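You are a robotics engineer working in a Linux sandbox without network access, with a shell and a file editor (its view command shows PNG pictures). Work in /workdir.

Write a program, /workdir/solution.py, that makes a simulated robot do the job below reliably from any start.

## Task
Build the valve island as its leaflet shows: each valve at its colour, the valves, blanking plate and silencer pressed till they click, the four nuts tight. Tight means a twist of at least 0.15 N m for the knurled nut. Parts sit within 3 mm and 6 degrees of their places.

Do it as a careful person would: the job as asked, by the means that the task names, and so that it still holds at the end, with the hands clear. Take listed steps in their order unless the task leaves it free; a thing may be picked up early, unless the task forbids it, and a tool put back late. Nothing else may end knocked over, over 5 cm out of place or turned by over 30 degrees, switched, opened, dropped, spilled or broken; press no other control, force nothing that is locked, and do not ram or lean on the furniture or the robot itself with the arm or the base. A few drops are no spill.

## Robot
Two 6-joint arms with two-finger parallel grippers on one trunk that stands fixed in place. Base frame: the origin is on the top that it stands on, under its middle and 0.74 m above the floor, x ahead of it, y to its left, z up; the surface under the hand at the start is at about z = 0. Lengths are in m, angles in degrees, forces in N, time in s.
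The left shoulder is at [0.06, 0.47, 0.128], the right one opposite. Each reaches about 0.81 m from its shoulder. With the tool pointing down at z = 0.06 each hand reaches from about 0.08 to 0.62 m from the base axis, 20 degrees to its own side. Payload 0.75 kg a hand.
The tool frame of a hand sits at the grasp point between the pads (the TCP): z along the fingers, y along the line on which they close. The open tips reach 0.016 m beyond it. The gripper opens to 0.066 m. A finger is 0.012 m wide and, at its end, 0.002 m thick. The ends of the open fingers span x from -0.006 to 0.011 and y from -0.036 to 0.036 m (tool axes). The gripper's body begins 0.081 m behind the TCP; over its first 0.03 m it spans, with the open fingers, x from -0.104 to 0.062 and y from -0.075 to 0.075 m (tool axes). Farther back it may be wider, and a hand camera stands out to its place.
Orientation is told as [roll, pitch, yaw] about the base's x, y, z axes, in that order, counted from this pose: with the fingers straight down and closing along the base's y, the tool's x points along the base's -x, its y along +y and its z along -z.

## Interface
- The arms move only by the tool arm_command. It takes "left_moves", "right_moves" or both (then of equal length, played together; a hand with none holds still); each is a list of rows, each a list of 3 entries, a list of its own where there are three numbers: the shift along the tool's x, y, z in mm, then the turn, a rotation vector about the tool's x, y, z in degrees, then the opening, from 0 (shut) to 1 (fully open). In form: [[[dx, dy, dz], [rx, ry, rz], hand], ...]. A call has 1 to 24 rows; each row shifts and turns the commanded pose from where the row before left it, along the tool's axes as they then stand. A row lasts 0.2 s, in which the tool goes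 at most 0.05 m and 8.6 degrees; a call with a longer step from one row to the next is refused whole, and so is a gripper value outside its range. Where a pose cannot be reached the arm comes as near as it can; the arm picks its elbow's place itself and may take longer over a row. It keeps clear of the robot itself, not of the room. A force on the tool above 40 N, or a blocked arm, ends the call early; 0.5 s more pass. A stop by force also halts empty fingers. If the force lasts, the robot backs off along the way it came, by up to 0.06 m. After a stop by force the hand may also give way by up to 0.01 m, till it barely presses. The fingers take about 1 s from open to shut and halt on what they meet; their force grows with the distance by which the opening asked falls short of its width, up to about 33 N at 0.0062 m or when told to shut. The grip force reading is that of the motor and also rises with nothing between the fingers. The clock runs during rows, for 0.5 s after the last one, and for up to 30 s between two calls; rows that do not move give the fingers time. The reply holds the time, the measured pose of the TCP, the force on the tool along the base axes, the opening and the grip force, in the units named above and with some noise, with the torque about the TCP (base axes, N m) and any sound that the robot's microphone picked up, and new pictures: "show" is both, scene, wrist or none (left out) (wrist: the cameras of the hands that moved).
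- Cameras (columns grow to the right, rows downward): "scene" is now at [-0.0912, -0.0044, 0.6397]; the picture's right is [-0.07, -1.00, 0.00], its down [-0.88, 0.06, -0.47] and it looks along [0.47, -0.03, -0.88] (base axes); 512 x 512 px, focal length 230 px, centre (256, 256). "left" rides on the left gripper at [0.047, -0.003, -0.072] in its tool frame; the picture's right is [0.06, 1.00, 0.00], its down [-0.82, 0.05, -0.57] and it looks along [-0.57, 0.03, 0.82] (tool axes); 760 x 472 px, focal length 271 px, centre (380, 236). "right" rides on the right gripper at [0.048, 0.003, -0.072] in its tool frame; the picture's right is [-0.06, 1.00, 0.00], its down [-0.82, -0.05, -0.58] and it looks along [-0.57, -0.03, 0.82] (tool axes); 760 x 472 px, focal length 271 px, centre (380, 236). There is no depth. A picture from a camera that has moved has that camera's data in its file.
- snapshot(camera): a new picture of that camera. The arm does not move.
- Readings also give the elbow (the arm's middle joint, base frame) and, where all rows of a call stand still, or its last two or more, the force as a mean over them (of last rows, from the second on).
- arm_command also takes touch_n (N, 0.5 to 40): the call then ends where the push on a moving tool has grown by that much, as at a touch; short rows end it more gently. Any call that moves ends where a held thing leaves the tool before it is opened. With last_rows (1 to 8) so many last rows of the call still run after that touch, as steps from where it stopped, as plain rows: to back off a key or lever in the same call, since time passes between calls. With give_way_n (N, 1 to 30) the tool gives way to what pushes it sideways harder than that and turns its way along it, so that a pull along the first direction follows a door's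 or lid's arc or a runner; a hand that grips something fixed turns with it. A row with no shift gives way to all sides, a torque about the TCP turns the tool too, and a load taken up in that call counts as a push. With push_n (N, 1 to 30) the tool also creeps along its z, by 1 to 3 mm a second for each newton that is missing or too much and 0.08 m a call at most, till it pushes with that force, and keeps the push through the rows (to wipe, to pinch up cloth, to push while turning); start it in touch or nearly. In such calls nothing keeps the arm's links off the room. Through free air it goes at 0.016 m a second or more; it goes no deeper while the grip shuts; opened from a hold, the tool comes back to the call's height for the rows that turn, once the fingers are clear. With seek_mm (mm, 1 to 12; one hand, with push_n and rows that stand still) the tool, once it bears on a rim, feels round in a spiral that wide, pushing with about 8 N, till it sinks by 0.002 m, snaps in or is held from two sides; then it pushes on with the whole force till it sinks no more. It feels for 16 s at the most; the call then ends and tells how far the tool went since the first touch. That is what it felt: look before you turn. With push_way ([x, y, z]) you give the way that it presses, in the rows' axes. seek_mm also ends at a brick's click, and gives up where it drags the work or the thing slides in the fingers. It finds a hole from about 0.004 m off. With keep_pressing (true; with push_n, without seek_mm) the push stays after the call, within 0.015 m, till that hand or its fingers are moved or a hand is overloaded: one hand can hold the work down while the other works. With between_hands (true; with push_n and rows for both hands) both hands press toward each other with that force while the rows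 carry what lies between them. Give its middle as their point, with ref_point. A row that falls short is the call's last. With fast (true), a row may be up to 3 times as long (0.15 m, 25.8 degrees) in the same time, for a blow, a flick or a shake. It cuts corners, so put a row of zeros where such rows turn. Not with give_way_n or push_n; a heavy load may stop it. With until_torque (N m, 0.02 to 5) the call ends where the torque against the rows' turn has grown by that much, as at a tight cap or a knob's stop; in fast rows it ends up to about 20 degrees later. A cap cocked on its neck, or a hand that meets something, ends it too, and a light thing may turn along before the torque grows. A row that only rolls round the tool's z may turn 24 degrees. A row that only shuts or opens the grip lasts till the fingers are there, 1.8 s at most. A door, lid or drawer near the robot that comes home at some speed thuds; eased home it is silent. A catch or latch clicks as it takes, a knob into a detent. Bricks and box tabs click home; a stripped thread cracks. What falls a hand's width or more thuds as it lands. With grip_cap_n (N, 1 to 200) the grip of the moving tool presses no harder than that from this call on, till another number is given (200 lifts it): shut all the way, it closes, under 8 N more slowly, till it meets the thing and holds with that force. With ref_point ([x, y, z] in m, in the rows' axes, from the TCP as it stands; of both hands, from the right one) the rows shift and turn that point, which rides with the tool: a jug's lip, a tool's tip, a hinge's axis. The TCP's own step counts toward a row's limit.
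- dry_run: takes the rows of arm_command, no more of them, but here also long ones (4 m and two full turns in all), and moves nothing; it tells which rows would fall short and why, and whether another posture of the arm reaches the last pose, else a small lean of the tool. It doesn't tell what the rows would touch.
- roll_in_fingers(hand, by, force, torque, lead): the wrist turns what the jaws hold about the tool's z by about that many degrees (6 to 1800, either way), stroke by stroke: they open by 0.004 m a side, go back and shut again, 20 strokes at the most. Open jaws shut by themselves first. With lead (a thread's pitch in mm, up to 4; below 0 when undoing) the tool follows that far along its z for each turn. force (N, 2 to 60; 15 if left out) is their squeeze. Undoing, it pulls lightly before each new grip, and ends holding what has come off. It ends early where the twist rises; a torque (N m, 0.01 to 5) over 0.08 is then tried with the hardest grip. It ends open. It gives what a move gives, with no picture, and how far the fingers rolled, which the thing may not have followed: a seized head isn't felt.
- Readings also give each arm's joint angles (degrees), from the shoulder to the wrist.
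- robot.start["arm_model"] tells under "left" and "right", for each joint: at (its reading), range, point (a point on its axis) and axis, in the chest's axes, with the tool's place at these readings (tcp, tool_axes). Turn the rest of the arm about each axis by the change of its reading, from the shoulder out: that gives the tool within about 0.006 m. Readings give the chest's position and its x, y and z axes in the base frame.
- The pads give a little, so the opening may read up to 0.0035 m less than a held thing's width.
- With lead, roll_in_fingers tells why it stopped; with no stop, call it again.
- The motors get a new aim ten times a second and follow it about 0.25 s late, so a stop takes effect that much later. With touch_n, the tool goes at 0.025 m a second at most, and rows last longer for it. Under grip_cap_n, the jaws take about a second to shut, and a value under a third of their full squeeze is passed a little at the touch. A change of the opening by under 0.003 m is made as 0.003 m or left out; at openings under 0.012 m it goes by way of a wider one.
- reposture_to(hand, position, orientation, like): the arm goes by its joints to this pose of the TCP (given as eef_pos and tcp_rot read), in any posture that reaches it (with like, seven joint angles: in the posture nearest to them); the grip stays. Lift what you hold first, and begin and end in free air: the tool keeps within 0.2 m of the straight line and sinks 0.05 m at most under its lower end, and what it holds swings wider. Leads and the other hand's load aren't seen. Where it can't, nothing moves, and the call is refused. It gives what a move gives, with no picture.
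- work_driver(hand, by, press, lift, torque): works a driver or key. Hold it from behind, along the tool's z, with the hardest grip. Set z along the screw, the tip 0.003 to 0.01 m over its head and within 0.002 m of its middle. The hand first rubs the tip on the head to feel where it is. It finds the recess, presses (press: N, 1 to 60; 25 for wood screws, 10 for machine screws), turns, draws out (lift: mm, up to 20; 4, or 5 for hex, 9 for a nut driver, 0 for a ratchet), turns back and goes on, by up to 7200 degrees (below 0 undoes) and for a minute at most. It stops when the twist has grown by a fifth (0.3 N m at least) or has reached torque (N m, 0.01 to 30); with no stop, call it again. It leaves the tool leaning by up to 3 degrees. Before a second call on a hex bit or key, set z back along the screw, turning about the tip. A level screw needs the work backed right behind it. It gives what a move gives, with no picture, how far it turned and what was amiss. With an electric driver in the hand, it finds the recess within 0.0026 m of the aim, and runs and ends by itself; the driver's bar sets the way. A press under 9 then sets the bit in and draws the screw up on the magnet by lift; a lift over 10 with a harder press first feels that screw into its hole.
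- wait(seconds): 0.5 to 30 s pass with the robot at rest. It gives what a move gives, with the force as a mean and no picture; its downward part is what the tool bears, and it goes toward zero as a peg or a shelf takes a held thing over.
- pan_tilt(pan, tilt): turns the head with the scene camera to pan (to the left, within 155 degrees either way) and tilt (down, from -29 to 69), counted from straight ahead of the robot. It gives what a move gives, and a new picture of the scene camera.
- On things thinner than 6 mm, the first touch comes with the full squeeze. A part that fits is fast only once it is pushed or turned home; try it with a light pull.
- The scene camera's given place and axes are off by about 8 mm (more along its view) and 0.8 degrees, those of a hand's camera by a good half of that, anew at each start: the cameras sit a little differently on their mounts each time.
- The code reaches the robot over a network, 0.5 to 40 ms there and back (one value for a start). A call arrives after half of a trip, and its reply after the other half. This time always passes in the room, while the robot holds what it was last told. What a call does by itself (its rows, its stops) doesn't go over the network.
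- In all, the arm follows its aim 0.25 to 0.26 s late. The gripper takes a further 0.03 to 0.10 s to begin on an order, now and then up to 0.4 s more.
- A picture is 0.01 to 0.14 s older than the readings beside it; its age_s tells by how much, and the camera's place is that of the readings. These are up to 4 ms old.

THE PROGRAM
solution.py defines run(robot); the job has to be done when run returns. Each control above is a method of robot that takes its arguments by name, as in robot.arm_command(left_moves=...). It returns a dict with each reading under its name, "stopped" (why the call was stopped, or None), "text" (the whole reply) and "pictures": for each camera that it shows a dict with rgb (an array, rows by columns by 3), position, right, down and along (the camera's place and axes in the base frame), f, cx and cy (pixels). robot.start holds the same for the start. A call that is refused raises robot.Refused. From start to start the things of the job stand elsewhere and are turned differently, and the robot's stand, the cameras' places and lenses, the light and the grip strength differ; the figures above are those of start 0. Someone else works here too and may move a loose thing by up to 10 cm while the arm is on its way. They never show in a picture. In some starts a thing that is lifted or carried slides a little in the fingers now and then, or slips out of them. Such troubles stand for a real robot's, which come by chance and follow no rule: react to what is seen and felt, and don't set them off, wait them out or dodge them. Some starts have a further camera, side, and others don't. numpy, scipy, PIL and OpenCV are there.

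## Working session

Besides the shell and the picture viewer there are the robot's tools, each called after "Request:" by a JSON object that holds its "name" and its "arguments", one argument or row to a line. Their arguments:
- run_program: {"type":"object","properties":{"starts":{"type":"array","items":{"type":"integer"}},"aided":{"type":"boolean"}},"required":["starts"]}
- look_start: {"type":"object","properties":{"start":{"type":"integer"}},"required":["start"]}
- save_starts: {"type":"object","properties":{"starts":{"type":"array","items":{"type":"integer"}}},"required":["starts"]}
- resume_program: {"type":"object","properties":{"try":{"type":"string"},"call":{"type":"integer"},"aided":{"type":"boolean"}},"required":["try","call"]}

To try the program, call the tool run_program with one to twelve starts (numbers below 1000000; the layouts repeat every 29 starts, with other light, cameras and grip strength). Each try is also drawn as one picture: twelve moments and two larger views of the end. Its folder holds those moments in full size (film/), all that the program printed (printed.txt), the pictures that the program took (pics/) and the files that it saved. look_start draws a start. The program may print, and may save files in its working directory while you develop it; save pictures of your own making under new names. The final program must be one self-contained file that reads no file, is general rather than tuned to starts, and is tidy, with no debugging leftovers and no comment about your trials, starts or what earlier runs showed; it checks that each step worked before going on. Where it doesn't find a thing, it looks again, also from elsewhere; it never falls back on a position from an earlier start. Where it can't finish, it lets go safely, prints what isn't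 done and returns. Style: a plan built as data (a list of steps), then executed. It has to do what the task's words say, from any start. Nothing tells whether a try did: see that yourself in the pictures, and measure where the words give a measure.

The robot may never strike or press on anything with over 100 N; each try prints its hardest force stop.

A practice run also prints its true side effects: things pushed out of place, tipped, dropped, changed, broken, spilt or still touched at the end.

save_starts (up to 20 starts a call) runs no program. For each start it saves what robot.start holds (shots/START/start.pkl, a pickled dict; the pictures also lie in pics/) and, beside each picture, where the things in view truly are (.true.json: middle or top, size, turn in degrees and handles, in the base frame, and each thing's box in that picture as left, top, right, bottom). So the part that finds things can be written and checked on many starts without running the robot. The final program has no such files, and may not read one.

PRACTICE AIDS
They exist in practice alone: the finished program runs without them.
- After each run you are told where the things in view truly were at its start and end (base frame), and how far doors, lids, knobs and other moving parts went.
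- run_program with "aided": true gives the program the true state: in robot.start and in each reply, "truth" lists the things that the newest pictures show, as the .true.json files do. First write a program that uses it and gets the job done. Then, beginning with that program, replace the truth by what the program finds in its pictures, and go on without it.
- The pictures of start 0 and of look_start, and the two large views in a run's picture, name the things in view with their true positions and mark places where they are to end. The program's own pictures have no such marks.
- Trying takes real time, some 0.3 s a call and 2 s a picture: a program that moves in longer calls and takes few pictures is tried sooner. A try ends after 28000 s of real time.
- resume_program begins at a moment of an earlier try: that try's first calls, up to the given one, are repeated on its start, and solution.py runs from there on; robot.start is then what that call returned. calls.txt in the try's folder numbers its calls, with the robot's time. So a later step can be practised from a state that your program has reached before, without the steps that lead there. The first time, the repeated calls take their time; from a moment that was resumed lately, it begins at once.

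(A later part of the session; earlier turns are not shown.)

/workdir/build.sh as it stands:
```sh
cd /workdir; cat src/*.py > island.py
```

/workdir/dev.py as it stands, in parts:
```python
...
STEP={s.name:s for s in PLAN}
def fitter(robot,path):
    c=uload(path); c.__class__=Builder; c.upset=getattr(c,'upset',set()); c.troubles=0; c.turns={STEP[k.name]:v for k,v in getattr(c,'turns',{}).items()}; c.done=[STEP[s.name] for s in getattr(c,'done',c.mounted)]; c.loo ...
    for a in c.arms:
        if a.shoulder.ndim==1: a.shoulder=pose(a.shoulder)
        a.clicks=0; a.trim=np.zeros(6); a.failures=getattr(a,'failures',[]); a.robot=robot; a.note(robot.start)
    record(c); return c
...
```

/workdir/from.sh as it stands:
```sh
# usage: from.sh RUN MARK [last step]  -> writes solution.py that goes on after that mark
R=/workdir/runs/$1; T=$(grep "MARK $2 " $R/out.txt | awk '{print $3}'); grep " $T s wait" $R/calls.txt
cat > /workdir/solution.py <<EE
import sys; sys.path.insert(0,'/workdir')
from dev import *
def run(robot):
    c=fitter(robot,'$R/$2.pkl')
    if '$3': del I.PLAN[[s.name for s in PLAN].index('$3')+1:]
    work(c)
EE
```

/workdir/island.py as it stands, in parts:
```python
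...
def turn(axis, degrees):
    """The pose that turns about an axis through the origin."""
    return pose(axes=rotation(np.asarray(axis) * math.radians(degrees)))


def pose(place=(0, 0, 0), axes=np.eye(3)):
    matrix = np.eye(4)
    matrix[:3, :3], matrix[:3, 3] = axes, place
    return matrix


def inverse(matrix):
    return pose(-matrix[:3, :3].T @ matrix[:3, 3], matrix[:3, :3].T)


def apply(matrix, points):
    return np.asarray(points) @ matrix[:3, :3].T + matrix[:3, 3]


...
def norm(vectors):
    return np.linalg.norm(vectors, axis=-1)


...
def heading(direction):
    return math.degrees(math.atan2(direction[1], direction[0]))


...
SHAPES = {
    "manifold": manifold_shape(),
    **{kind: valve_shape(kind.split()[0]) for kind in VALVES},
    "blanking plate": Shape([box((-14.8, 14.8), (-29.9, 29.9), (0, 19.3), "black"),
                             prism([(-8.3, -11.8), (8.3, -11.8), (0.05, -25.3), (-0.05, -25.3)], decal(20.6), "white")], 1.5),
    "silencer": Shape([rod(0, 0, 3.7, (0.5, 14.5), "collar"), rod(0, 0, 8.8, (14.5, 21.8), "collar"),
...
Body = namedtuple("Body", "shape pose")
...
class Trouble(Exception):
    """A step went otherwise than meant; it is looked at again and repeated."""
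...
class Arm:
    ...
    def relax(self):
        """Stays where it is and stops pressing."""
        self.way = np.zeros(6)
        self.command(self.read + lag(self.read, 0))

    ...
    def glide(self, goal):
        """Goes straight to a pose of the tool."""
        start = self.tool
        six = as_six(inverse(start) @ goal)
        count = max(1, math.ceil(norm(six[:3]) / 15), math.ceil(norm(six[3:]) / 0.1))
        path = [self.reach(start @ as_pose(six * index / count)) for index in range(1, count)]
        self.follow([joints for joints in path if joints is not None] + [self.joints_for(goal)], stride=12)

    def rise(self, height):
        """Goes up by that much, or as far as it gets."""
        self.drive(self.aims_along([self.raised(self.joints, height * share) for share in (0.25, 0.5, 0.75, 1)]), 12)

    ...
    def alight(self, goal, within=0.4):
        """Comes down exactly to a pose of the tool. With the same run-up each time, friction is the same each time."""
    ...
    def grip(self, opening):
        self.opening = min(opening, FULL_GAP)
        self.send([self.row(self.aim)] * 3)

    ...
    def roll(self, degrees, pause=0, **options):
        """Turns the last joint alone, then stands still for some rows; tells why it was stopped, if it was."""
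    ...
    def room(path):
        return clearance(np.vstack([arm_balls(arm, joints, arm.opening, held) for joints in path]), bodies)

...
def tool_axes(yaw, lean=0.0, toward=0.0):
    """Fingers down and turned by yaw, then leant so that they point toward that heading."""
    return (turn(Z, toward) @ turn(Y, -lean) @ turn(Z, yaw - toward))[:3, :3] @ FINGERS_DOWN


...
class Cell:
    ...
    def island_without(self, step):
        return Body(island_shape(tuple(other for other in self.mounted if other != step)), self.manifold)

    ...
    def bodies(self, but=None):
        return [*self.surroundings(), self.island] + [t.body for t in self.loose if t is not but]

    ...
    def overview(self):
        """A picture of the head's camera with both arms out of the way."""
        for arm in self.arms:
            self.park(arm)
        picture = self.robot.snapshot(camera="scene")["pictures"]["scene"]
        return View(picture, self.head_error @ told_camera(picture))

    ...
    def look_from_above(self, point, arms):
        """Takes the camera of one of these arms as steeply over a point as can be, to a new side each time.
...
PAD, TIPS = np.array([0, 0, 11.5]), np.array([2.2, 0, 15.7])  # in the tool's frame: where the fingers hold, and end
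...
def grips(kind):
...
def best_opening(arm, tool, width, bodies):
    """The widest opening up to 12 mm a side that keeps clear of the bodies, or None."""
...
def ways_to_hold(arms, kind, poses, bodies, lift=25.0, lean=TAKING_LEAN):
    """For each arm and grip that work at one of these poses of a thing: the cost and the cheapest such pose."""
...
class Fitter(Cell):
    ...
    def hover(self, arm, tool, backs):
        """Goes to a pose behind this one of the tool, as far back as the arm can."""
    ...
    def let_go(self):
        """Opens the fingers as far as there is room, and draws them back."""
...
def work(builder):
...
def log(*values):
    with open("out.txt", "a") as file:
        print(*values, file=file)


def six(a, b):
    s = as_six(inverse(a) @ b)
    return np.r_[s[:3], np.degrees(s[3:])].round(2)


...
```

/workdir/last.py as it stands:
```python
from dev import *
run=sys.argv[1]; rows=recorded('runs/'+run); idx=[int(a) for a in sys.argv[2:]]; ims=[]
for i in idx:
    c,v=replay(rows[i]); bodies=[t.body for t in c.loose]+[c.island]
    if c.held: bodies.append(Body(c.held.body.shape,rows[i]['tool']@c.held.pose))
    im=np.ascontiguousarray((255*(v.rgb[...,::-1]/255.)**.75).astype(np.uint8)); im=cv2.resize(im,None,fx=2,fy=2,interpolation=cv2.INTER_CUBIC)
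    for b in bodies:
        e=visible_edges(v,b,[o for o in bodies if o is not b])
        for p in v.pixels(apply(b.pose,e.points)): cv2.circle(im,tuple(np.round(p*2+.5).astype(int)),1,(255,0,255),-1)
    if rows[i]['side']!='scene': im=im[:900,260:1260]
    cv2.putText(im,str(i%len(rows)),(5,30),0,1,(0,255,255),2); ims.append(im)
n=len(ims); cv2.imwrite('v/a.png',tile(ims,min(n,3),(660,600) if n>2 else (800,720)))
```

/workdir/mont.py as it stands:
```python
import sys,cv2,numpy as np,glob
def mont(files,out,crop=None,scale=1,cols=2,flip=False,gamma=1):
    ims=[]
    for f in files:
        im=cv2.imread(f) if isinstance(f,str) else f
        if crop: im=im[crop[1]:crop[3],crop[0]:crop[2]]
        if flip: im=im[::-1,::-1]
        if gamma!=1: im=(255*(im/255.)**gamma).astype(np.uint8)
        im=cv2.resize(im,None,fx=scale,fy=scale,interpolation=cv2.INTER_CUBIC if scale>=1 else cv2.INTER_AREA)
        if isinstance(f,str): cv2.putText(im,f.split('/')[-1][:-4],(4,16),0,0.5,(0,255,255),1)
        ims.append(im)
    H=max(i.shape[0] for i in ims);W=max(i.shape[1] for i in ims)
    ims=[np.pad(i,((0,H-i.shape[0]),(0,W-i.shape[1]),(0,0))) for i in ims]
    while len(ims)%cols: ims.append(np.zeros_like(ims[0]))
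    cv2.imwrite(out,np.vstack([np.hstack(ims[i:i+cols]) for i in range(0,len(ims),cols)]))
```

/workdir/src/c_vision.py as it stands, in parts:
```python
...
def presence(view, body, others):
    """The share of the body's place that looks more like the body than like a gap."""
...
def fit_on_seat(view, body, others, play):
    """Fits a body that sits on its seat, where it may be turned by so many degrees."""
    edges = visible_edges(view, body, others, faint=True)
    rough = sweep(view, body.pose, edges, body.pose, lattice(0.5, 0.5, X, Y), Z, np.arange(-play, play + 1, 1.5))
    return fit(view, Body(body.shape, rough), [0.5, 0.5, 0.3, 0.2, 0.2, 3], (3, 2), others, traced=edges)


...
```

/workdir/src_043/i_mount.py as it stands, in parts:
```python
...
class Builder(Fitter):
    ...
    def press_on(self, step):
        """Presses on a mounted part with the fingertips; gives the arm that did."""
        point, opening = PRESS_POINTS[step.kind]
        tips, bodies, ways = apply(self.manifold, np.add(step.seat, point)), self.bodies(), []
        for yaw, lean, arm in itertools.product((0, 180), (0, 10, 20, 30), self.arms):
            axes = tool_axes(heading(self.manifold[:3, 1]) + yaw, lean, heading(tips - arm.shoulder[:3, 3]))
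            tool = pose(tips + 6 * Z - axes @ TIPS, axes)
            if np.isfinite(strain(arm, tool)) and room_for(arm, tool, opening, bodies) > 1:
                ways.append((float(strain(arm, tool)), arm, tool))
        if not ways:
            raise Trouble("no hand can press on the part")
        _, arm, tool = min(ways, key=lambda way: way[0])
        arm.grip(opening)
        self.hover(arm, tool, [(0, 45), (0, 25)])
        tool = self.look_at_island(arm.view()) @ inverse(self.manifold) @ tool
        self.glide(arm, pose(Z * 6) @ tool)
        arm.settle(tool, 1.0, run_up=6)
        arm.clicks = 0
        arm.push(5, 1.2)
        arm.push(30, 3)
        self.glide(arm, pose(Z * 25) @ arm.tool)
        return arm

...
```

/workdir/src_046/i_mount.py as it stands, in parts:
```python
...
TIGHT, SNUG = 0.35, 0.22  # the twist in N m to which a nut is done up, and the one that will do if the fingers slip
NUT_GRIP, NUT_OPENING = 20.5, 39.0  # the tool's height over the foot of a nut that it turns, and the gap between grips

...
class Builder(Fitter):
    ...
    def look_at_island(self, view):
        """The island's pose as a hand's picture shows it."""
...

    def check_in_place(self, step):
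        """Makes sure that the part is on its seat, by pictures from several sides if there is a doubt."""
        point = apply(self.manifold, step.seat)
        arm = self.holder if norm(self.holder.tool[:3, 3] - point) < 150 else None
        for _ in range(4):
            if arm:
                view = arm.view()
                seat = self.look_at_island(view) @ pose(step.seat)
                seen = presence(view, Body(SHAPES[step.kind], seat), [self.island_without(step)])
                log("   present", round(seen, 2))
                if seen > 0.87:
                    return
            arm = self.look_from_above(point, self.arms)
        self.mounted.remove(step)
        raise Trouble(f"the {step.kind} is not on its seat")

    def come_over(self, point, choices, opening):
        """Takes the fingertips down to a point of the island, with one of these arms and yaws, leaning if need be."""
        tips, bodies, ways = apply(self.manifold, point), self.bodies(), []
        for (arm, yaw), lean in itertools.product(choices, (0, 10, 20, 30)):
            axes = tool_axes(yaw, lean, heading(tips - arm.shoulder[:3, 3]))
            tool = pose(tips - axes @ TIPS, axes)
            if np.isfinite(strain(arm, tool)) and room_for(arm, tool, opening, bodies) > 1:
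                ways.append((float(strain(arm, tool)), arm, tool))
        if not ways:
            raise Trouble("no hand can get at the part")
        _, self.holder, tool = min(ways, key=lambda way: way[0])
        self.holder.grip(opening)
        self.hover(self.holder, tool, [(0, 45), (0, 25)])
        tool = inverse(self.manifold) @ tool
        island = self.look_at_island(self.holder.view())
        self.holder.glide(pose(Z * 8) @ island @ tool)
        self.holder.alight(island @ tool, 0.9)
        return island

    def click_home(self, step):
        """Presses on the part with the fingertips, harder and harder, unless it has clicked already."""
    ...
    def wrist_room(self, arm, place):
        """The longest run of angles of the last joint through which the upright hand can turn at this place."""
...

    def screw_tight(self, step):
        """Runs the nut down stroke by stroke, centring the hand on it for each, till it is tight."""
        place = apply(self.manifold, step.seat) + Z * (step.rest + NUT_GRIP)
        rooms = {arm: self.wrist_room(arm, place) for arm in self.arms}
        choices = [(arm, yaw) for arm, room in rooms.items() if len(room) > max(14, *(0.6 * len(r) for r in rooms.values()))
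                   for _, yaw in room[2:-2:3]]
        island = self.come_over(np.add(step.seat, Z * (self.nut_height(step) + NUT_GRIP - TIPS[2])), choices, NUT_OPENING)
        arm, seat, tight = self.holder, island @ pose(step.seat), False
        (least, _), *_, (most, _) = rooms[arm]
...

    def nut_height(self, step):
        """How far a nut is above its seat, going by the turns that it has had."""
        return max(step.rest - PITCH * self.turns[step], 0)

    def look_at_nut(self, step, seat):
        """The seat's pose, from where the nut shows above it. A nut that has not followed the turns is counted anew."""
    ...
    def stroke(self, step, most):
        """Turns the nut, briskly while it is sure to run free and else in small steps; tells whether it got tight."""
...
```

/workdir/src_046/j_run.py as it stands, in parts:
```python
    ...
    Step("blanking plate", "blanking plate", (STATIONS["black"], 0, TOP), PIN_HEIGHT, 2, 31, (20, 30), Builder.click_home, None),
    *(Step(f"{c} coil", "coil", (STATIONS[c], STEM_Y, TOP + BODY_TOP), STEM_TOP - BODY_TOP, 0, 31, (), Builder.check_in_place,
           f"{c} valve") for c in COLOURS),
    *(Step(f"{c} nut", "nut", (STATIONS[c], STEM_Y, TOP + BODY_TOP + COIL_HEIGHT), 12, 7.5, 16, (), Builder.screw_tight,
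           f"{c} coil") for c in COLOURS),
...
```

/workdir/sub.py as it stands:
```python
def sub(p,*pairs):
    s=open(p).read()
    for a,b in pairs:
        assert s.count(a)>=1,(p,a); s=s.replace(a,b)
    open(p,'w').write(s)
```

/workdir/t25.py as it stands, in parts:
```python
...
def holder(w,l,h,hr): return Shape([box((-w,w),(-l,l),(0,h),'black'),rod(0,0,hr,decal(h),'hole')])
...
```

```bash
cd /workdir && python - <<'E'
from sub import sub
sub('src/i_mount.py',('''    def check_in_place(self, step):
        """Makes sure that the part is on its seat, by pictures from several sides if there is a doubt."""
        point = apply(self.manifold, step.seat)
        arm = self.holder if norm(self.holder.tool[:3, 3] - point) < 150 else None
        for _ in range(4):
            if arm:
                view = arm.view()
                seat = self.look_at_island(view) @ pose(step.seat)
                seen = presence(view, Body(SHAPES[step.kind], seat), [self.island_without(step)])
                log("   present", round(seen, 2))
                if seen > 0.87:
                    return
            arm = self.look_from_above(point, self.arms)
        self.mounted.remove(step)
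        raise Trouble(f"the {step.kind} is not on its seat")

''','''    def sightings(self, step):
        """By how many degrees a mounted part is turned on its seat, in each of up to four pictures that show it there."""
        point, shape = apply(self.manifold, step.seat), SHAPES[step.kind]
        for count in range(4):
            at_hand = not count and norm(self.holder.tool[:3, 3] - point) < 150
            arm = self.holder if at_hand else self.look_from_above(point, self.arms)
            if arm:
                view = arm.view()
                island = self.look_at_island(view)
                seat, others = island @ pose(step.seat), [self.island_without(step)._replace(pose=island)]
                seen = fit_on_seat(view, Body(shape, seat), others, COIL_PLAY * (step.kind == "coil"))
                score = seen.quality + presence(view, Body(shape, seen.pose), others)
                log("   present", round(seen.quality, 2), round(score, 2), six(seat, seen.pose)[5])
                if score > 1.1:
                    yield heading(seat[:3, :3].T @ seen.pose[:3, 0])

    def check_in_place(self, step):
        if next(self.sightings(step), None) is None:
            self.mounted.remove(step)
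            raise Trouble(f"the {step.kind} is not on its seat")

    def is_askew(self, coil, allowed):
        """Whether the first picture of a coil, and then most of them, show it turned by more than is allowed."""
        sightings = self.sightings(coil)
        first = next(sightings, None)
        if first is None:
            self.check_in_place(coil)
        return first is not None and abs(first) > allowed and abs(np.median([first, *sightings])) > allowed

    def square_up(self, coil):
        """Turns a coil into line with its valve by closing the fingers on its sides."""
        seat, options = self.manifold @ pose(coil.seat), grips("coil")
        ways = ways_to_hold(self.arms, "coil", [seat], self.bodies(), lean=coil.lean)
        keys = [key for key in ways if options[key[1]].steady]
        if not keys:
            raise Trouble("no hand can get at the coil")
        arm, number = min(keys, key=lambda key: ways[key][0])
        tool, self.width = seat @ options[number].pose, options[number].width
        self.come_to(arm, tool, best_opening(arm, tool, self.width, self.bodies()))
        arm.grip(0)
        log("   squared", arm.gap, arm.twist)
        arm.relax()
        self.let_go()

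    def align(self, coil):
        for _ in range(3):
            if not self.is_askew(coil, 2.5):
                return
            self.square_up(coil)
        raise Trouble("the coil stays askew")

    def fasten(self, step):
        """Tightens a nut, and does so again if the coil under it has to be put right."""
        coil = next(other for other in self.mounted if other.name == step.after)
        for _ in range(3):
            self.screw_tight(step)
            if not self.is_askew(coil, 4):
                return
            self.square_up(coil)
        raise Trouble("the coil turns with the nut")

    def come_to(self, arm, tool, opening):
        """Takes the hand down to a pose at the island, after a look from above; gives the island's pose as seen."""
        self.holder = arm
        arm.grip(opening)
        self.hover(arm, tool, [(0, 45), (0, 25)])
        tool = inverse(self.manifold) @ tool
        island = self.look_at_island(arm.view())
        arm.glide(pose(Z * 8) @ island @ tool)
        arm.alight(island @ tool, 0.9)
        return island

'''),('''        _, self.holder, tool = min(ways, key=lambda way: way[0])
        self.holder.grip(opening)
        self.hover(self.holder, tool, [(0, 45), (0, 25)])
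        tool = inverse(self.manifold) @ tool
        island = self.look_at_island(self.holder.view())
        self.holder.glide(pose(Z * 8) @ island @ tool)
        self.holder.alight(island @ tool, 0.9)
        return island

    def click''','''        _, arm, tool = min(ways, key=lambda way: way[0])
        return self.come_to(arm, tool, opening)

    def click'''),('''NUT_GRIP, NUT_OPENING''','''COIL_PLAY = 12  # how far a coil can turn either way on its valve
NUT_GRIP, NUT_OPENING'''))
sub('src/j_run.py',('Builder.check_in_place,','Builder.align,'),('Builder.screw_tight','Builder.fasten'))
E
sh build.sh; sh from.sh 046_start14 yellow_nut; cat > solution.py <<'E'
import sys; sys.path.insert(0,'/workdir')
from dev import *
def run(robot):
    c=fitter(robot,'/workdir/runs/046_start14/yellow_nut.pkl')
    coil,nut=STEP['yellow coil'],STEP['yellow nut']
    c.holder=[a for a in c.arms if a.side==c.holder.side][0]
    log(list(c.sightings(coil)))
    c.square_up(coil)
    log(list(c.sightings(coil)))
    c.fasten(nut)
    c.overview()
E
```

```text
986 1522.1 s wait
```

Request:
{"name": "resume_program", "arguments": {
  "try": "046_start14",
  "call": 986
}}

```text
start 14: the program crashed; ended at 1824 s after 174 calls; force stops 1, the hardest at 40 N; side effects: none; picture: runs/047_start14/film.png
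truly, at the start (base frame, m): valve manifold middle [0.22, -0.122, 0.025], turned -54.0 degrees; solenoid coil middle [0.461, -0.336, 0.014], turned 31.0 degrees; solenoid coil middle [0.253, -0.33, 0.014], turned 166.0 degrees; solenoid coil middle [0.215, -0.543, 0.014], turned -158.0 degrees; solenoid coil middle [0.413, -0.547, 0.014], turned -82.0 degrees; red valve middle [0.338, 0.298, 0.015], turned -48.0 degrees; knurled nut middle [0.317, 0.106, 0.007], turned 98.0 degrees; green valve middle [0.421, 0.069, 0.015], turned 166.0 degrees; knurled nut middle [0.554, 0.125, 0.007], turned 82.0 degrees; yellow valve middle [0.32, 0.423, 0.015], turned 162.0 degrees; knurled nut middle [0.556, 0.239, 0.007], turned -149.0 degrees; blue valve middle [0.241, 0.165, 0.015], turned 169.0 degrees; knurled nut middle [0.524, 0.37, 0.007], turned 51.0 degrees; silencer middle [0.338, -0.327, 0.009], turned -43.0 degrees; blanking plate middle [0.408, -0.246, 0.01], turned 38.0 degrees; valve island leaflet middle [0.622, -0.185, 0.133], turned -84.0 degrees
truly, at the end (base frame, m): valve manifold middle [0.22, -0.122, 0.025], turned -54.0 degrees; solenoid coil middle [0.233, -0.101, 0.08], turned -59.0 degrees; solenoid coil middle [0.204, -0.061, 0.08], turned -54.0 degrees; solenoid coil middle [0.261, -0.139, 0.08], turned -54.0 degrees; solenoid coil middle [0.176, -0.023, 0.08], turned -54.0 degrees; red valve middle [0.16, -0.035, 0.07], turned -54.0 degrees; knurled nut middle [0.171, -0.027, 0.101], turned 50.0 degrees; green valve middle [0.188, -0.074, 0.07], turned -53.0 degrees; knurled nut middle [0.554, 0.125, 0.007], turned 82.0 degrees; yellow valve middle [0.217, -0.112, 0.07], turned -55.0 degrees; knurled nut middle [0.228, -0.104, 0.101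], turned -132.0 degrees; blue valve middle [0.245, -0.151, 0.07], turned -54.0 degrees; knurled nut middle [0.199, -0.065, 0.101], turned -11.0 degrees; silencer middle [0.309, -0.225, 0.063], turned 41.0 degrees; blanking plate middle [0.273, -0.19, 0.044], turned -54.0 degrees; silencer holder middle [0.38, -0.405, 0.009], turned -90.0 degrees
Traceback (most recent call last):
  File "solution.py", line 10, in run
    c.fasten(nut)
    ~~~~~~~~^^^^^
  File "/workdir/island.py", line 1865, in fasten
    raise Trouble("the coil turns with the nut")
island.Trouble: the coil turns with the nut
```

```bash
cd /workdir && sh show.sh 047_start14 | cut -c1-200
```

```text
#0 island 0.63 432 [0.2 0.9 0.1 0.1 0 -0.5]
 present 0.4 1.2 -6.46
#1 island 0.65 451 [-0.1 0.8 0.1 0.1 0 -0.4]
 present 0.82 1.77 -3.93
#2 island 0.64 475 [0.1 0.9 0.2 0 0 -0.4]
 present 0.44 1.23 -6.93
#3 island 0.64 361 [-0.2 0.6 0.2 0 0 -0.2]
 present 0.74 1.65 -7.21
[-6.456080944303693, -3.9322023133657096, -6.9308271105187735, -7.212737967600476]
#4 island 0.57 389 [-0.2 0.9 0.1 0 0 -0.4]
 squared 28.0 0.0012570265239683497
#5 island 0.58 400 [-0.1 0.7 0 0 0 -0.5]
 present 0.42 1.23 -6.49
#6 island 0.68 395 [-0.1 0.8 -0.1 0 0 -0.3]
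 present 0.59 1.43 -2.28
#7 island 0.71 547 [-0.4 0.1 0.1 0 0 -0.3]
 present 0.85 1.73 -6.88
#8 island 0.71 465 [-0.2 -0.1 0.1 0 0 -0.3]
 present 0.94 1.75 -5.82
[-6.48926886630936, -2.27762183332245, -6.880768558906137, -5.8177429489683945]
#9 island 0.62 425 [0 0.9 0.1 0.1 0 -0.4]
#10 nut 0.82 [-0.1 -0.2] 1.2 [0.2 -0.2 25.2]
 strokes 6.07/0.42
#11 nut 0.81 [0 -0.2] 0.2 [-0.6 -0.4 21.9]
#12 island 0.64 431 [0.1 0.9 0 0.1 0 -0.4]
 present 0.35 1.13 -7.0
#13 island 0.67 492 [0.4 0.1 -0.1 0 0 -0.3]
 present 0.79 1.71 -5.32
#14 island 0.71 444 [-0.1 0.5 0.5 0 0 -0.3]
 present 0.49 1.33 -7.37
#15 island 0.71 445 [-0.1 0.3 0.2 0.1 0 -0.1]
 present 0.77 1.72 -4.67
#16 island 0.6 412 [-0.1 0.9 0.1 0.1 0 -0.3]
 squared 28.0 -0.09954981778578477
#17 island 0.62 425 [0.1 0.8 0 0.1 0 -0.5]
#18 nut 0.88 [0 -0.3] 1.0 [0.8 -1.2 23.3]
 strokes 6.1/0.36
#19 nut 0.87 [-0.2 0.1] 0.5 [-0.9 -0.1 23.5]
#20 island 0.62 427 [0 0.7 0.1 0.1 0 -0.5]
 present 0.19 0.99 -7.7
#21 island 0.65 444 [0.2 0.7 0.1 0 0 -0.3]
 present 0.85 1.82 -4.62
#22 island 0.69 484 [-0.2 0.2 0.1 0 0 -0.2]
 present 0.64 1.36 -8.05
#23 island 0.66 338 [0 0.6 -0.1 0 0 -0.3]
 present 0.79 1.62 -3.65
#24 island 0.57 388 [0 0.9 0.1 0.1 0 -0.4]
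 squared 28.299999999999997 0.013876372353921784
#25 island 0.6 404 [0.2 0.9 0 0.1 0 -0.4]
#26 nut 0.73 [0 -0.6] -0.2 [1.5 -0.3 23.4]
 strokes 6.13/0.38
#27 nut 0.89 [-0.1 0.1] -0.3 [-0.8 -0.2 22.1]
#28 island 0.63 420 [0 0.9 0 0.1 0 -0.4]
 present 0.38 1.19 -4.92
#29 island 0.71 401 [0 0.4 0.2 0 0 -0.4]
 present 0.88 1.87 -5.67
#30 island 0.73 521 [0.1 0.2 0.1 0 0 -0.3]
 present 0.86 1.78 -5.59
#31 island 0.67 356 [-0.2 0.5 0.2 0 0 -0.3]
 present 0.79 1.69 -4.42
#32 island 0.55 384 [0.1 0.9 0 0 0 -0.4]
 squared 28.0 -0.020868444066091733
```

```bash
cd /workdir && sh from.sh 046_start14 yellow_coil; cat > solution.py <<'E'
import sys; sys.path.insert(0,'/workdir')
from dev import *
def run(robot):
    c=fitter(robot,'/workdir/runs/046_start14/yellow_coil.pkl')
    coil,nut=STEP['yellow coil'],STEP['yellow nut']
    c.align(coil)
    log(list(c.sightings(coil)))
    c.overview()
E
python last.py 046_start14 100 101 102
```

```text
504 834.7 s wait
```

View /workdir/v/a.png

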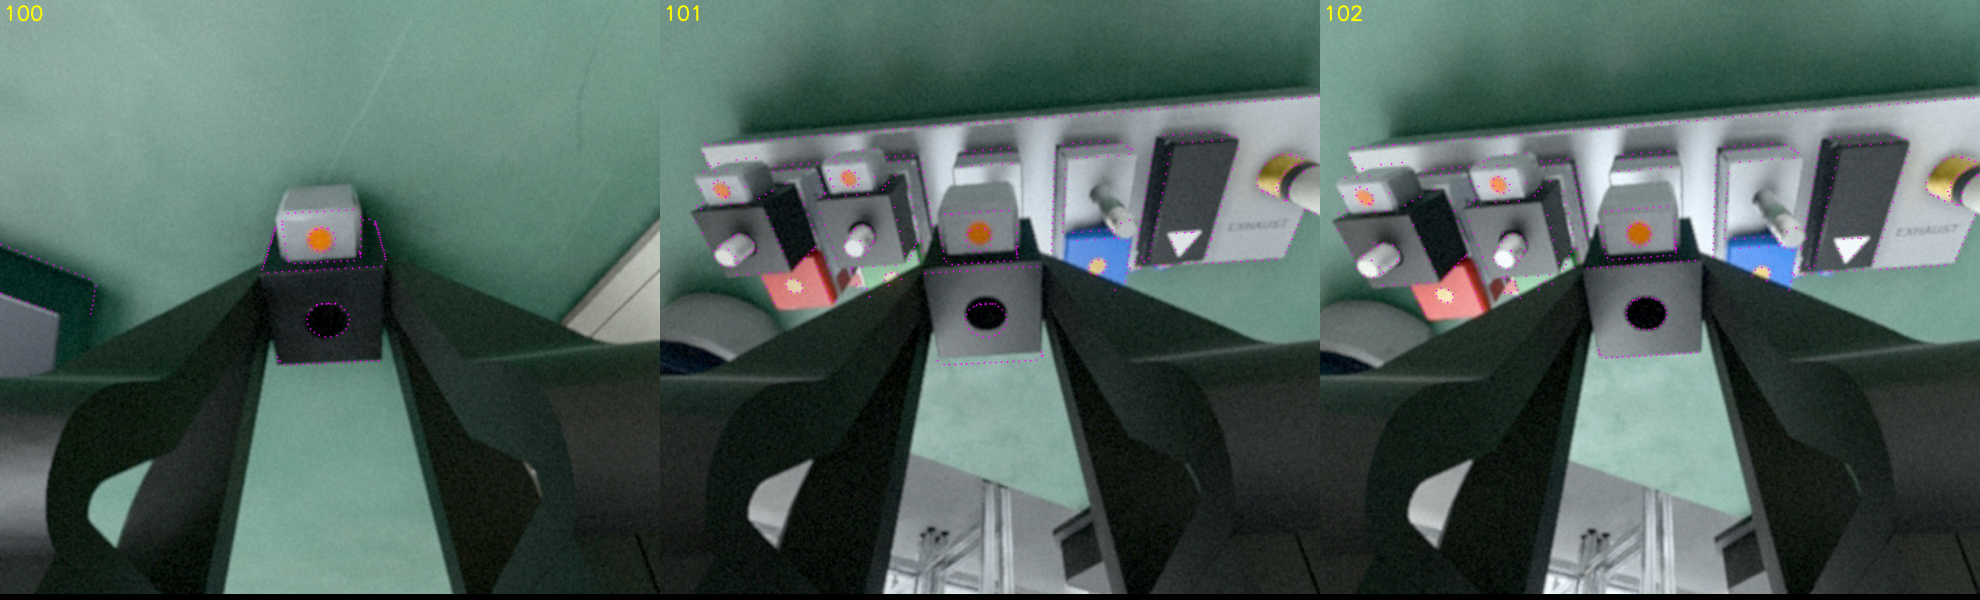

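Request:
{"name": "resume_program", "arguments": {
  "try": "046_start14",
  "call": 504
}}

```text
start 14: the program ran to its end; ended at 914 s after 39 calls; force stops 1, the hardest at 40 N; side effects: none; picture: runs/048_start14/film.png
truly, at the start (base frame, m): valve manifold middle [0.22, -0.122, 0.025], turned -54.0 degrees; solenoid coil middle [0.461, -0.336, 0.014], turned 31.0 degrees; solenoid coil middle [0.253, -0.33, 0.014], turned 166.0 degrees; solenoid coil middle [0.215, -0.543, 0.014], turned -158.0 degrees; solenoid coil middle [0.413, -0.547, 0.014], turned -82.0 degrees; red valve middle [0.338, 0.298, 0.015], turned -48.0 degrees; knurled nut middle [0.317, 0.106, 0.007], turned 98.0 degrees; green valve middle [0.421, 0.069, 0.015], turned 166.0 degrees; knurled nut middle [0.554, 0.125, 0.007], turned 82.0 degrees; yellow valve middle [0.32, 0.423, 0.015], turned 162.0 degrees; knurled nut middle [0.556, 0.239, 0.007], turned -149.0 degrees; blue valve middle [0.241, 0.165, 0.015], turned 169.0 degrees; knurled nut middle [0.524, 0.37, 0.007], turned 51.0 degrees; silencer middle [0.338, -0.327, 0.009], turned -43.0 degrees; blanking plate middle [0.408, -0.246, 0.01], turned 38.0 degrees; valve island leaflet middle [0.622, -0.185, 0.133], turned -84.0 degrees
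truly, at the end (base frame, m): valve manifold middle [0.22, -0.122, 0.025], turned -54.0 degrees; solenoid coil middle [0.232, -0.101, 0.08], turned -54.0 degrees; solenoid coil middle [0.204, -0.061, 0.08], turned -53.0 degrees; solenoid coil middle [0.215, -0.543, 0.014], turned -158.0 degrees; solenoid coil middle [0.176, -0.023, 0.08], turned -54.0 degrees; red valve middle [0.16, -0.035, 0.07], turned -54.0 degrees; knurled nut middle [0.317, 0.106, 0.007], turned 98.0 degrees; green valve middle [0.188, -0.074, 0.07], turned -53.0 degrees; knurled nut middle [0.554, 0.125, 0.007], turned 82.0 degrees; yellow valve middle [0.217, -0.113, 0.07], turned -54.0 degrees; knurled nut middle [0.556, 0.239, 0.007], turned -149.0 degrees; blue valve middle [0.245, -0.151, 0.07], turned -54.0 degrees; knurled nut middle [0.524, 0.37, 0.007], turned 51.0 degrees; silencer middle [0.31, -0.225, 0.063], turned 41.0 degrees; blanking plate middle [0.274, -0.19, 0.044], turned -54.0 degrees; silencer holder middle [0.38, -0.405, 0.009], turned -90.0 degrees
```

```bash
cd /workdir && python - <<'E'
s=open('src/i_mount.py').read()
a=s.index('    def screw_tight(self, step):'); b=s.index('    def nut_height(self, step):')
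s=s[:a]+'''    def come_to_nut(self, step):
        """Takes an upright hand to a nut; gives its seat, and the least and the most angle of the last joint there."""
        place = apply(self.manifold, step.seat) + Z * (step.rest + NUT_GRIP)
        rooms = {arm: self.wrist_room(arm, place) for arm in self.arms}
        enough = max(14, *(0.6 * len(room) for room in rooms.values()))
        choices = [(arm, yaw) for arm, room in rooms.items() if len(room) > enough for _, yaw in room[2:-2:3]]
        tips = np.add(step.seat, Z * (self.nut_height(step) + NUT_GRIP - TIPS[2]))
        seat, self.width = self.come_over(tips, choices, NUT_OPENING) @ pose(step.seat), SHAPES["nut"].size[0]
        self.holder.glide(self.round_nut(step, seat))
        return seat, rooms[self.holder][0][0], rooms[self.holder][-1][0]

    def round_nut(self, step, seat):
        """The pose of the hand, turned as it is now, in which it grips the nut."""
        yaw = heading(-self.holder.tool[:3, 0])
        return pose(seat[:3, 3] + Z * (self.nut_height(step) + NUT_GRIP), tool_axes(yaw))

    def grip_nut(self, step, seat, wrist):
        """Turns the open hand over the nut till its last joint has that angle, centres it and grips; gives the seat."""
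        arm = self.holder
        arm.rise(5)
        arm.roll(wrist - arm.wrist)
        seat = self.look_at_nut(step, seat)
        arm.alight(self.round_nut(step, seat), 0.5)
        arm.grip(0)
        if not -4 < arm.gap - self.width < 3:
            self.let_go()
            self.check_in_place(step)
            raise Trouble("the fingers don't find the nut")
        return seat

    def screw_tight(self, step):
        """Runs the nut down stroke by stroke till it is tight, and is seen to be down on the coil."""
        seat, least, most = self.come_to_nut(step)
        arm = self.holder
        for _ in range(12 * 310 // (most - least) + 3):
            seat = self.grip_nut(step, seat, least)
            tight = self.stroke(step, most)
            arm.relax()
            arm.grip(NUT_OPENING)
            if tight:
                arm.rise(5)
                seat = self.look_at_nut(step, seat)
                if self.nut_height(step) < 3:
                    return self.let_go()
        raise Trouble("the nut turns without getting tight")

    def ease(self, step):
        """Undoes a nut by a part of a turn."""
        seat, least, most = self.come_to_nut(step)
        self.grip_nut(step, seat, most)
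        back = min(120, most - least)
        self.holder.roll(-back, pause=2)
        self.turns[step] -= back / 360
        self.holder.relax()
        self.let_go()

'''+s[b:]
s=s.replace('''            if not self.is_askew(coil, 4):
                return
''','''            if not self.is_askew(coil, 4):
                return
            self.ease(step)
''')
open('src/i_mount.py','w').write(s)
E
sh build.sh;  cat > solution.py <<'E'
import sys; sys.path.insert(0,'/workdir')
from dev import *
def run(robot):
    c=fitter(robot,'/workdir/runs/046_start14/yellow_nut.pkl')
    coil,nut=STEP['yellow coil'],STEP['yellow nut']
    c.fasten(nut)
    work(c)
E
```

```text
(no output)
```

Request:
{"name": "resume_program", "arguments": {
  "try": "046_start14",
  "call": 986
}}

```text
start 14: the program ran to its end; ended at 1915 s after 279 calls; force stops 0; side effects: none; picture: runs/049_start14/film.png
truly, at the start (base frame, m): valve manifold middle [0.22, -0.122, 0.025], turned -54.0 degrees; solenoid coil middle [0.461, -0.336, 0.014], turned 31.0 degrees; solenoid coil middle [0.253, -0.33, 0.014], turned 166.0 degrees; solenoid coil middle [0.215, -0.543, 0.014], turned -158.0 degrees; solenoid coil middle [0.413, -0.547, 0.014], turned -82.0 degrees; red valve middle [0.338, 0.298, 0.015], turned -48.0 degrees; knurled nut middle [0.317, 0.106, 0.007], turned 98.0 degrees; green valve middle [0.421, 0.069, 0.015], turned 166.0 degrees; knurled nut middle [0.554, 0.125, 0.007], turned 82.0 degrees; yellow valve middle [0.32, 0.423, 0.015], turned 162.0 degrees; knurled nut middle [0.556, 0.239, 0.007], turned -149.0 degrees; blue valve middle [0.241, 0.165, 0.015], turned 169.0 degrees; knurled nut middle [0.524, 0.37, 0.007], turned 51.0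 degrees; silencer middle [0.338, -0.327, 0.009], turned -43.0 degrees; blanking plate middle [0.408, -0.246, 0.01], turned 38.0 degrees; valve island leaflet middle [0.622, -0.185, 0.133], turned -84.0 degrees
truly, at the end (base frame, m): valve manifold middle [0.22, -0.122, 0.025], turned -54.0 degrees; solenoid coil middle [0.233, -0.101, 0.08], turned -56.0 degrees; solenoid coil middle [0.204, -0.061, 0.08], turned -54.0 degrees; solenoid coil middle [0.261, -0.14, 0.08], turned -56.0 degrees; solenoid coil middle [0.176, -0.023, 0.08], turned -54.0 degrees; red valve middle [0.16, -0.035, 0.07], turned -54.0 degrees; knurled nut middle [0.171, -0.027, 0.101], turned 50.0 degrees; green valve middle [0.188, -0.074, 0.07], turned -53.0 degrees; knurled nut middle [0.256, -0.143, 0.101], turned 24.0 degrees; yellow valve middle [0.217, -0.112, 0.07], turned -54.0 degrees; knurled nut middle [0.228, -0.104, 0.101], turned -129.0 degrees; blue valve middle [0.245, -0.151, 0.07], turned -54.0 degrees; knurled nut middle [0.199, -0.065, 0.101], turned -10.0 degrees; silencer middle [0.31, -0.225, 0.063], turned 41.0 degrees; blanking plate middle [0.273, -0.19, 0.044], turned -54.0 degrees; silencer holder middle [0.38, -0.405, 0.009], turned -90.0 degrees
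```

```bash
cd /workdir && sh show.sh 049_start14 | cut -c1-200
```

```text
#0 island 0.61 420 [0 1 0.1 0.1 0 -0.5]
#1 nut 0.82 [0.1 -0.5] -0.3 [0.4 -0.1 23.8]
 strokes 6.07/0.42
#2 nut 0.83 [0.2 0.1] 0.3 [-0.3 -0.9 21.8]
#3 island 0.65 442 [0.3 0.9 0.2 0 0 -0.4]
 present 0.32 1.12 -7.41
#4 island 0.65 443 [0.2 1.1 0.1 0 0 -0.4]
 present 0.8 1.75 -3.5
#5 island 0.62 461 [0.1 0.6 -0.1 0 0 -0.4]
 present 0.38 1.18 -6.73
#6 island 0.67 387 [-0.2 0.7 -0.1 0 0 -0.3]
 present 0.69 1.61 -6.41
#7 island 0.62 430 [0 1 0.1 0.1 0 -0.5]
#8 nut 0.53 [-0.5 -0.2] 3.0 [-0.7 0.1 23.6]
#9 island 0.56 380 [0.4 0.9 -0.1 0.1 0 -0.4]
 squared 27.5 0.023227419331539326
#10 island 0.6 412 [0 0.7 0.1 0 0 -0.4]
#11 nut 0.82 [0.3 -0.1] -0.2 [1.1 0.4 23.6]
 strokes 5.77/0.05 5.81/0.08 5.85/0.07 5.89/-0.01 5.93/0.05 5.97/0.07 6.0/0.03 6.04/0.2 6.06/0.2 6.07/0.28 6.09/0.4
#12 nut 0.75 [0.5 -0.1] 1.4 [-0.9 -0.2 21.2]
#13 island 0.57 288 [0.1 0.6 -0.1 0 0 -0.4]
 present 0.64 1.51 -3.17
STEP blue nut
move nut [556 128 7] left 8.8 23 lean 15 [395 0 0]
#15 near 0.72 [-0.1 0 0.5 -0.1 0 0.7]
#16 gripped 0.88 85 [0.4 -0.3 0.6 -0.2 0 0]
#17 held 0.97 93 [0 -0.2 -0.2 -0.2 0 0]
move nut [395 -2 7] right 0.0 23 lean 0 None
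#19 near 0.75 [-0.3 0 0.1 0 0 0]
#20 gripped 0.81 81 [-0.5 0 0.1 0.1 0 0]
#21 held 0.82 77 [-0.1 -0.3 -0.5 -0.1 0 0] island 0.59 379 [0.1 0.7 -0.1 0 0 -0.4] rel [-1.4 -0.7 30.4 -0.2 0.2 -0.2]
#22 slid? 0.78 0.8 [0 -0.1 -0.1 -0.5 0.1 0] held 0.78 73 [0 0 -0.1 0.1 0 0] island 0.6 367 [0.1 0.8 0.1 0.1 0 -0.5] rel [-0.2 0.3 18.7 0.2 0 0]
 entry [0 -0.3 16.9 0.2 0 -0.1]
 down nut [-0.1 -0.6 6.5 0.5 0.2 0]
#23 island 0.6 398 [-0.1 0.6 0.1 0 0 -0.4]
#24 nut 0.84 [0.1 0.1] -1.4 [-0.1 1.2 21.6]
 strokes 0.86/0.05
#25 nut 0.84 [0 -0.2] -1.0 [-0.1 -0.7 23.2]
 strokes 1.71/0.02
#26 nut 0.81 [0 0] -0.5 [-0.5 -0.3 23.6]
 strokes 2.57/0.0
#27 nut 0.81 [0 0.1] -1.1 [-0.5 -0.3 24.2]
 strokes 3.43/-0.04
#28 nut 0.8 [-0.2 0] 0.8 [0.2 0.1 23.6]
 strokes 4.29/0.0
#29 nut 0.85 [-0.1 -0.2] 1.8 [-0.2 0 24]
 strokes 5.15/0.03
#30 nut 0.88 [0.5 0.4] 0.9 [-0.1 0.5 24.5]
 strokes 5.5/0.05 5.54/0.07 5.58/0.06 5.62/0.07 5.65/0.06 5.69/0.0 5.73/0.03 5.77/0.02 5.81/0.08 5.85/0.02 5.89/0.09 5.93/0.07 5.96/0.03 6.0/0.27
#31 nut 0.86 [-0.3 -0.2] 0.3 [-0.9 0 24]
 strokes 6.03/0.19 6.05/0.19 6.07/0.31 6.08/0.39
#32 nut 0.79 [0.3 0.3] 1.8 [0.1 -1.2 22]
#33 island 0.64 339 [0.3 1 -0.1 0 0 -0.5]
 present 0.58 1.48 -1.58
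MARK blue_nut 1907.4
```

```bash
cd /workdir && python - <<'E'
from sub import sub
sub('src/i_mount.py',('''        for _ in range(3):
            self.screw_tight(step)
            if not self.is_askew(coil, 4):
                return
            self.ease(step)
            self.square_up(coil)
''','''        self.screw_tight(step)
        for allowed in (3.5, 4, 5):
            if not self.is_askew(coil, allowed):
                return
            self.ease(step)
            self.square_up(coil)
            self.screw_tight(step)
'''))
E
sh build.sh; for r in 6 12 14; do echo == $r; grep -n -B9 -A3 TROUBLE runs/046_start$r/out.txt | grep -v "miss\|sank" | cut -c1-220; done
```

```text
== 6
763-   stroke 5.97 0.04 [391.5  36.5 115.1] 21.7
764-   stroke 6.0 0.19 [391.6  36.4 115. ] 21.3
765-#view 158 left
766-   nut 0.43 [-0.17 -0.16] 3.0 [-0.06  0.61 27.56]
771-      short [-0.16 -0.03 -5.01] [391.17  36.25 114.25]
772:TROUBLE yellow nut the left arm didn't get where it was sent
773-#view 159 scene
774-   manifold 0.75 0.83 [376.  25.]
775-#view 160 left
--
791-#view 163 left
792-   identify [517. 208.   0.] nut [514. 212.   7.] [1.   7.09] 0.99
793-move nut [514. 212.   7.] left 2.7 23 lean 15 None
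794-#view 164 left
795-#view 165 left
796-   near 0.88 [ 0.18 -0.08 -0.09 -0.05 -0.03  0.03]
798-#view 166 left
799-   gripped 0.85 66 [ 0.39  0.22  0.61 -0.06 -0.07  0.  ]
800:TROUBLE blue nut the left arm has no clear way
== 12
89-#view 31 left
90-   gripped 0.75 38 [ 0.12  0.37  0.9   1.45 -0.02  0.06]
91-#view 32 left
92-   held 0.86 89 [-0.14 -0.05 -0.24 -0.04  0.01 -0.17]
94-      lowered [-0.33  0.98 -4.13]
95-move green valve [169.  74.  36.] left 3.9 30 lean 15 None
96:TROUBLE green valve the left arm has no clear way
97-#view 33 scene
98-   manifold 0.9 0.94 [ 314. -116.]
99-#view 34 left
--
313-#view 79 right
314-   held 0.85 134 [ 0.01  0.05  0.01  0.08 -0.03 -0.02]
315-   island 0.74 262 [ 0.03  0.69  0.16  0.02 -0.03  0.03]
316-   rel [ 2.01 -0.21 43.18 -0.02 -0.32 -0.1 ]
321-      short [-0.21  0.6   4.61] [324.98  -5.53 137.41]
322:TROUBLE red coil the right arm didn't get where it was sent
325-      lowered [  1.06   1.67 -13.69]
--
410-move coil [186. -25.  14.] right 0.7 28 lean 0 None
411-#view 96 right
412-   identify [228. -20.   0.] coil [203. -21.  14.] [0.   0.21] 0.21
413-#view 97 right
414-   near 0.79 [ 0.04  0.17 -0.09 -0.07 -0.11 -1.01]
416-#view 98 right
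417-   gripped 0.62 90 [ 0.87 -0.18 -0.55  0.49 -0.19  1.33]
418-   ! time_s: 861.0 | heard: thud | stopped in row 6 (right hand): the held thing left the tool; the commanded pose is now the measured one ([207.6, -35.1, 163.9], [1.9, 1.6, 0.9], 0.0)
419:TROUBLE yellow coil the right arm was stopped in row 6 (right hand): the held thing left the tool; the commanded pose is now the measured one
420-#view 99 scene
421-   manifold 0.8 0.84 [ 314. -116.]
422-#view 100 right
--
441-#view 105 right
442-   identify [272.  96.   0.] silencer [228.  91.   9.] [0.   0.02] 0.02
443-#view 106 right
444-   near 0.73 [-0.19 -0.   -0.41 -0.03  0.01  1.12]
447-#view 107 right
448-   gripped 0.6 86 [-0.09 -0.25 -0.49  0.07 -0.14 -0.45]
449-   ! time_s: 971.3 | stopped in row 4 (right hand): the held thing left the tool; the commanded pose is now the measured one ([193.3, 51.7, 152.4], [4.2, 14.0, 6.0], 0.0)
450:TROUBLE yellow coil the right arm was stopped in row 4 (right hand): the held thing left the tool; the commanded pose is now the measured one
451-#view 108 scene
452-   manifold 0.8 0.84 [ 314. -116.]
453-#view 109 right
--
563-move nut [467.  64.   7.] left 0.0 23 lean 0 None
564-#view 137 left
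565-   identify [540. 110.   0.] silencer [502.  69.   9.] [0.   0.07] 0.07
566-#view 138 left
567-   near 0.93 [ 0.05 -0.32 -0.07  0.04  0.02 -0.01]
569-#view 139 left
570-   gripped 0.82 82 [-0.15  0.1   0.26 -0.25 -0.    0.  ]
571-   ! time_s: 1246.0 | stopped in row 5 (left hand): the held thing left the tool; the commanded pose is now the measured one ([447.4, 50.6, 110.0], [-1.5, 1.9, 0.1], 0.0)
572:TROUBLE red nut the left arm was stopped in row 5 (left hand): the held thing left the tool; the commanded pose is now the measured one
573-#view 140 scene
574-   manifold 0.8 0.84 [ 314. -116.]
575-#view 141 left
== 14
247-move silencer [ 319. -380.    9.] right 13.2 18 lean 30 None
248-#view 68 right
249-   identify [ 255. -327.    0.] coil [ 256. -329.   14.] [1.  7.6] 0.74
250-#view 69 right
251-   near 0.48 [ 0.23  0.05  0.71 -0.02 -0.26 -0.  ]
254-#view 70 right
255-   gripped 0.29 26 [-0.95  0.06 -0.76 -0.06  2.32  0.01]
256:TROUBLE silencer the silencer can't be made out in the fingers
258-   ! time_s: 554.1 | stopped in row 2 (right hand): the force on the tool passed its limit at 40 N (the readings are from after the stop); the commanded pose is now the measured one ([308.6, -369.7, 17.5], [0.2, 0.6,
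259-      lowered [ 0.8   0.19 -0.97]
```

```bash
cd /workdir && sed -n 765,773p runs/046_start6/out.txt; sed -n 800,812p runs/046_start6/out.txt | cut -c1-200; echo; sed -n 316,330p runs/046_start12/out.txt; sed -n 250,262p runs/046_start14/out.txt | cut -c1-400; python last.py 046_start14 68 69 70; cp v/a.png v/b.png; python last.py 046_start12 32 78 79
```

```text
#view 158 left
   nut 0.43 [-0.17 -0.16] 3.0 [-0.06  0.61 27.56]
      miss [ 0.66  0.78 -1.31] [ 0.07  0.14 -0.01  0.08  0.06  0.  ]
      miss [-0.66 -0.62 -0.32] [-0.06 -0.15  0.34 -0.09 -0.35  0.09]
      miss [-0.76 -1.21  6.07] [-0.08 -0.19 -0.82 -0.18  0.66 -0.08]
      miss [-0.16 -0.03 -5.01] [-0.03  0.07  0.84  0.04 -0.81 -0.26]
      short [-0.16 -0.03 -5.01] [391.17  36.25 114.25]
TROUBLE yellow nut the left arm didn't get where it was sent
#view 159 scene
TROUBLE blue nut the left arm has no clear way
      sank 6.1 [-0.27  0.09 -6.85]
      sank 12.2 [ -0.27   1.39 -12.46]
      sank 18.3 [ -0.18   0.86 -18.51]
      sank 24.3 [  0.66   0.34 -20.81]
      lowered [  2.59  -0.22 -21.49]
#view 167 scene
   manifold 0.75 0.82 [376.  25.]
#view 168 left
   identify [446. 246.   0.] nut [447. 249.   7.] [1.   6.91] 0.99
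move nut [447. 249.   7.] left 2.7 23 lean 15 None
#view 169 left
#view 170 left

   rel [ 2.01 -0.21 43.18 -0.02 -0.32 -0.1 ]
      miss [-0.11  0.2   4.6 ] [ 0.05 -0.01 -0.86 -0.06  0.75 -0.08]
      miss [-0.35 -0.25 -5.72] [ 0.04  0.16  0.8  -0.06 -0.64  0.05]
      miss [-0.03 -0.37 -1.21] [ 0.   -0.01  0.25 -0.06 -0.13  0.1 ]
      miss [-0.21  0.6   4.61] [ 0.03  0.03 -0.94  0.07  0.74 -0.1 ]
      short [-0.21  0.6   4.61] [324.98  -5.53 137.41]
TROUBLE red coil the right arm didn't get where it was sent
      sank 6.3 [ 0.59  0.92 -4.59]
      sank 12.6 [ 0.97  1.65 -9.89]
      lowered [  1.06   1.67 -13.69]
#view 80 scene
   manifold 0.81 0.87 [ 314. -116.]
#view 81 right
   identify [ 174. -247.    0.] coil [ 172. -249.   14.] [1.   7.79] 0.81
#view 82 left
#view 69 right
   near 0.48 [ 0.23  0.05  0.71 -0.02 -0.26 -0.  ]
      miss [0.59 1.64 0.93] [ 0.14 -0.12 -0.15  0.06 -0.03  0.18]
      miss [ 0.3  -0.43  0.04] [-0.25  0.02 -0.14  0.36  0.05 -0.47]
#view 70 right
   gripped 0.29 26 [-0.95  0.06 -0.76 -0.06  2.32  0.01]
TROUBLE silencer the silencer can't be made out in the fingers
      sank 5.1 [ 0.36  0.26 -0.33]
   ! time_s: 554.1 | stopped in row 2 (right hand): the force on the tool passed its limit at 40 N (the readings are from after the stop); the commanded pose is now the measured one ([308.6, -369.7, 17.5], [0.2, 0.6, 0.4], 15.2)
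      lowered [ 0.8   0.19 -0.97]
#view 71 scene
   manifold 0.86 0.9 [ 227. -122.]
#view 72 right
```

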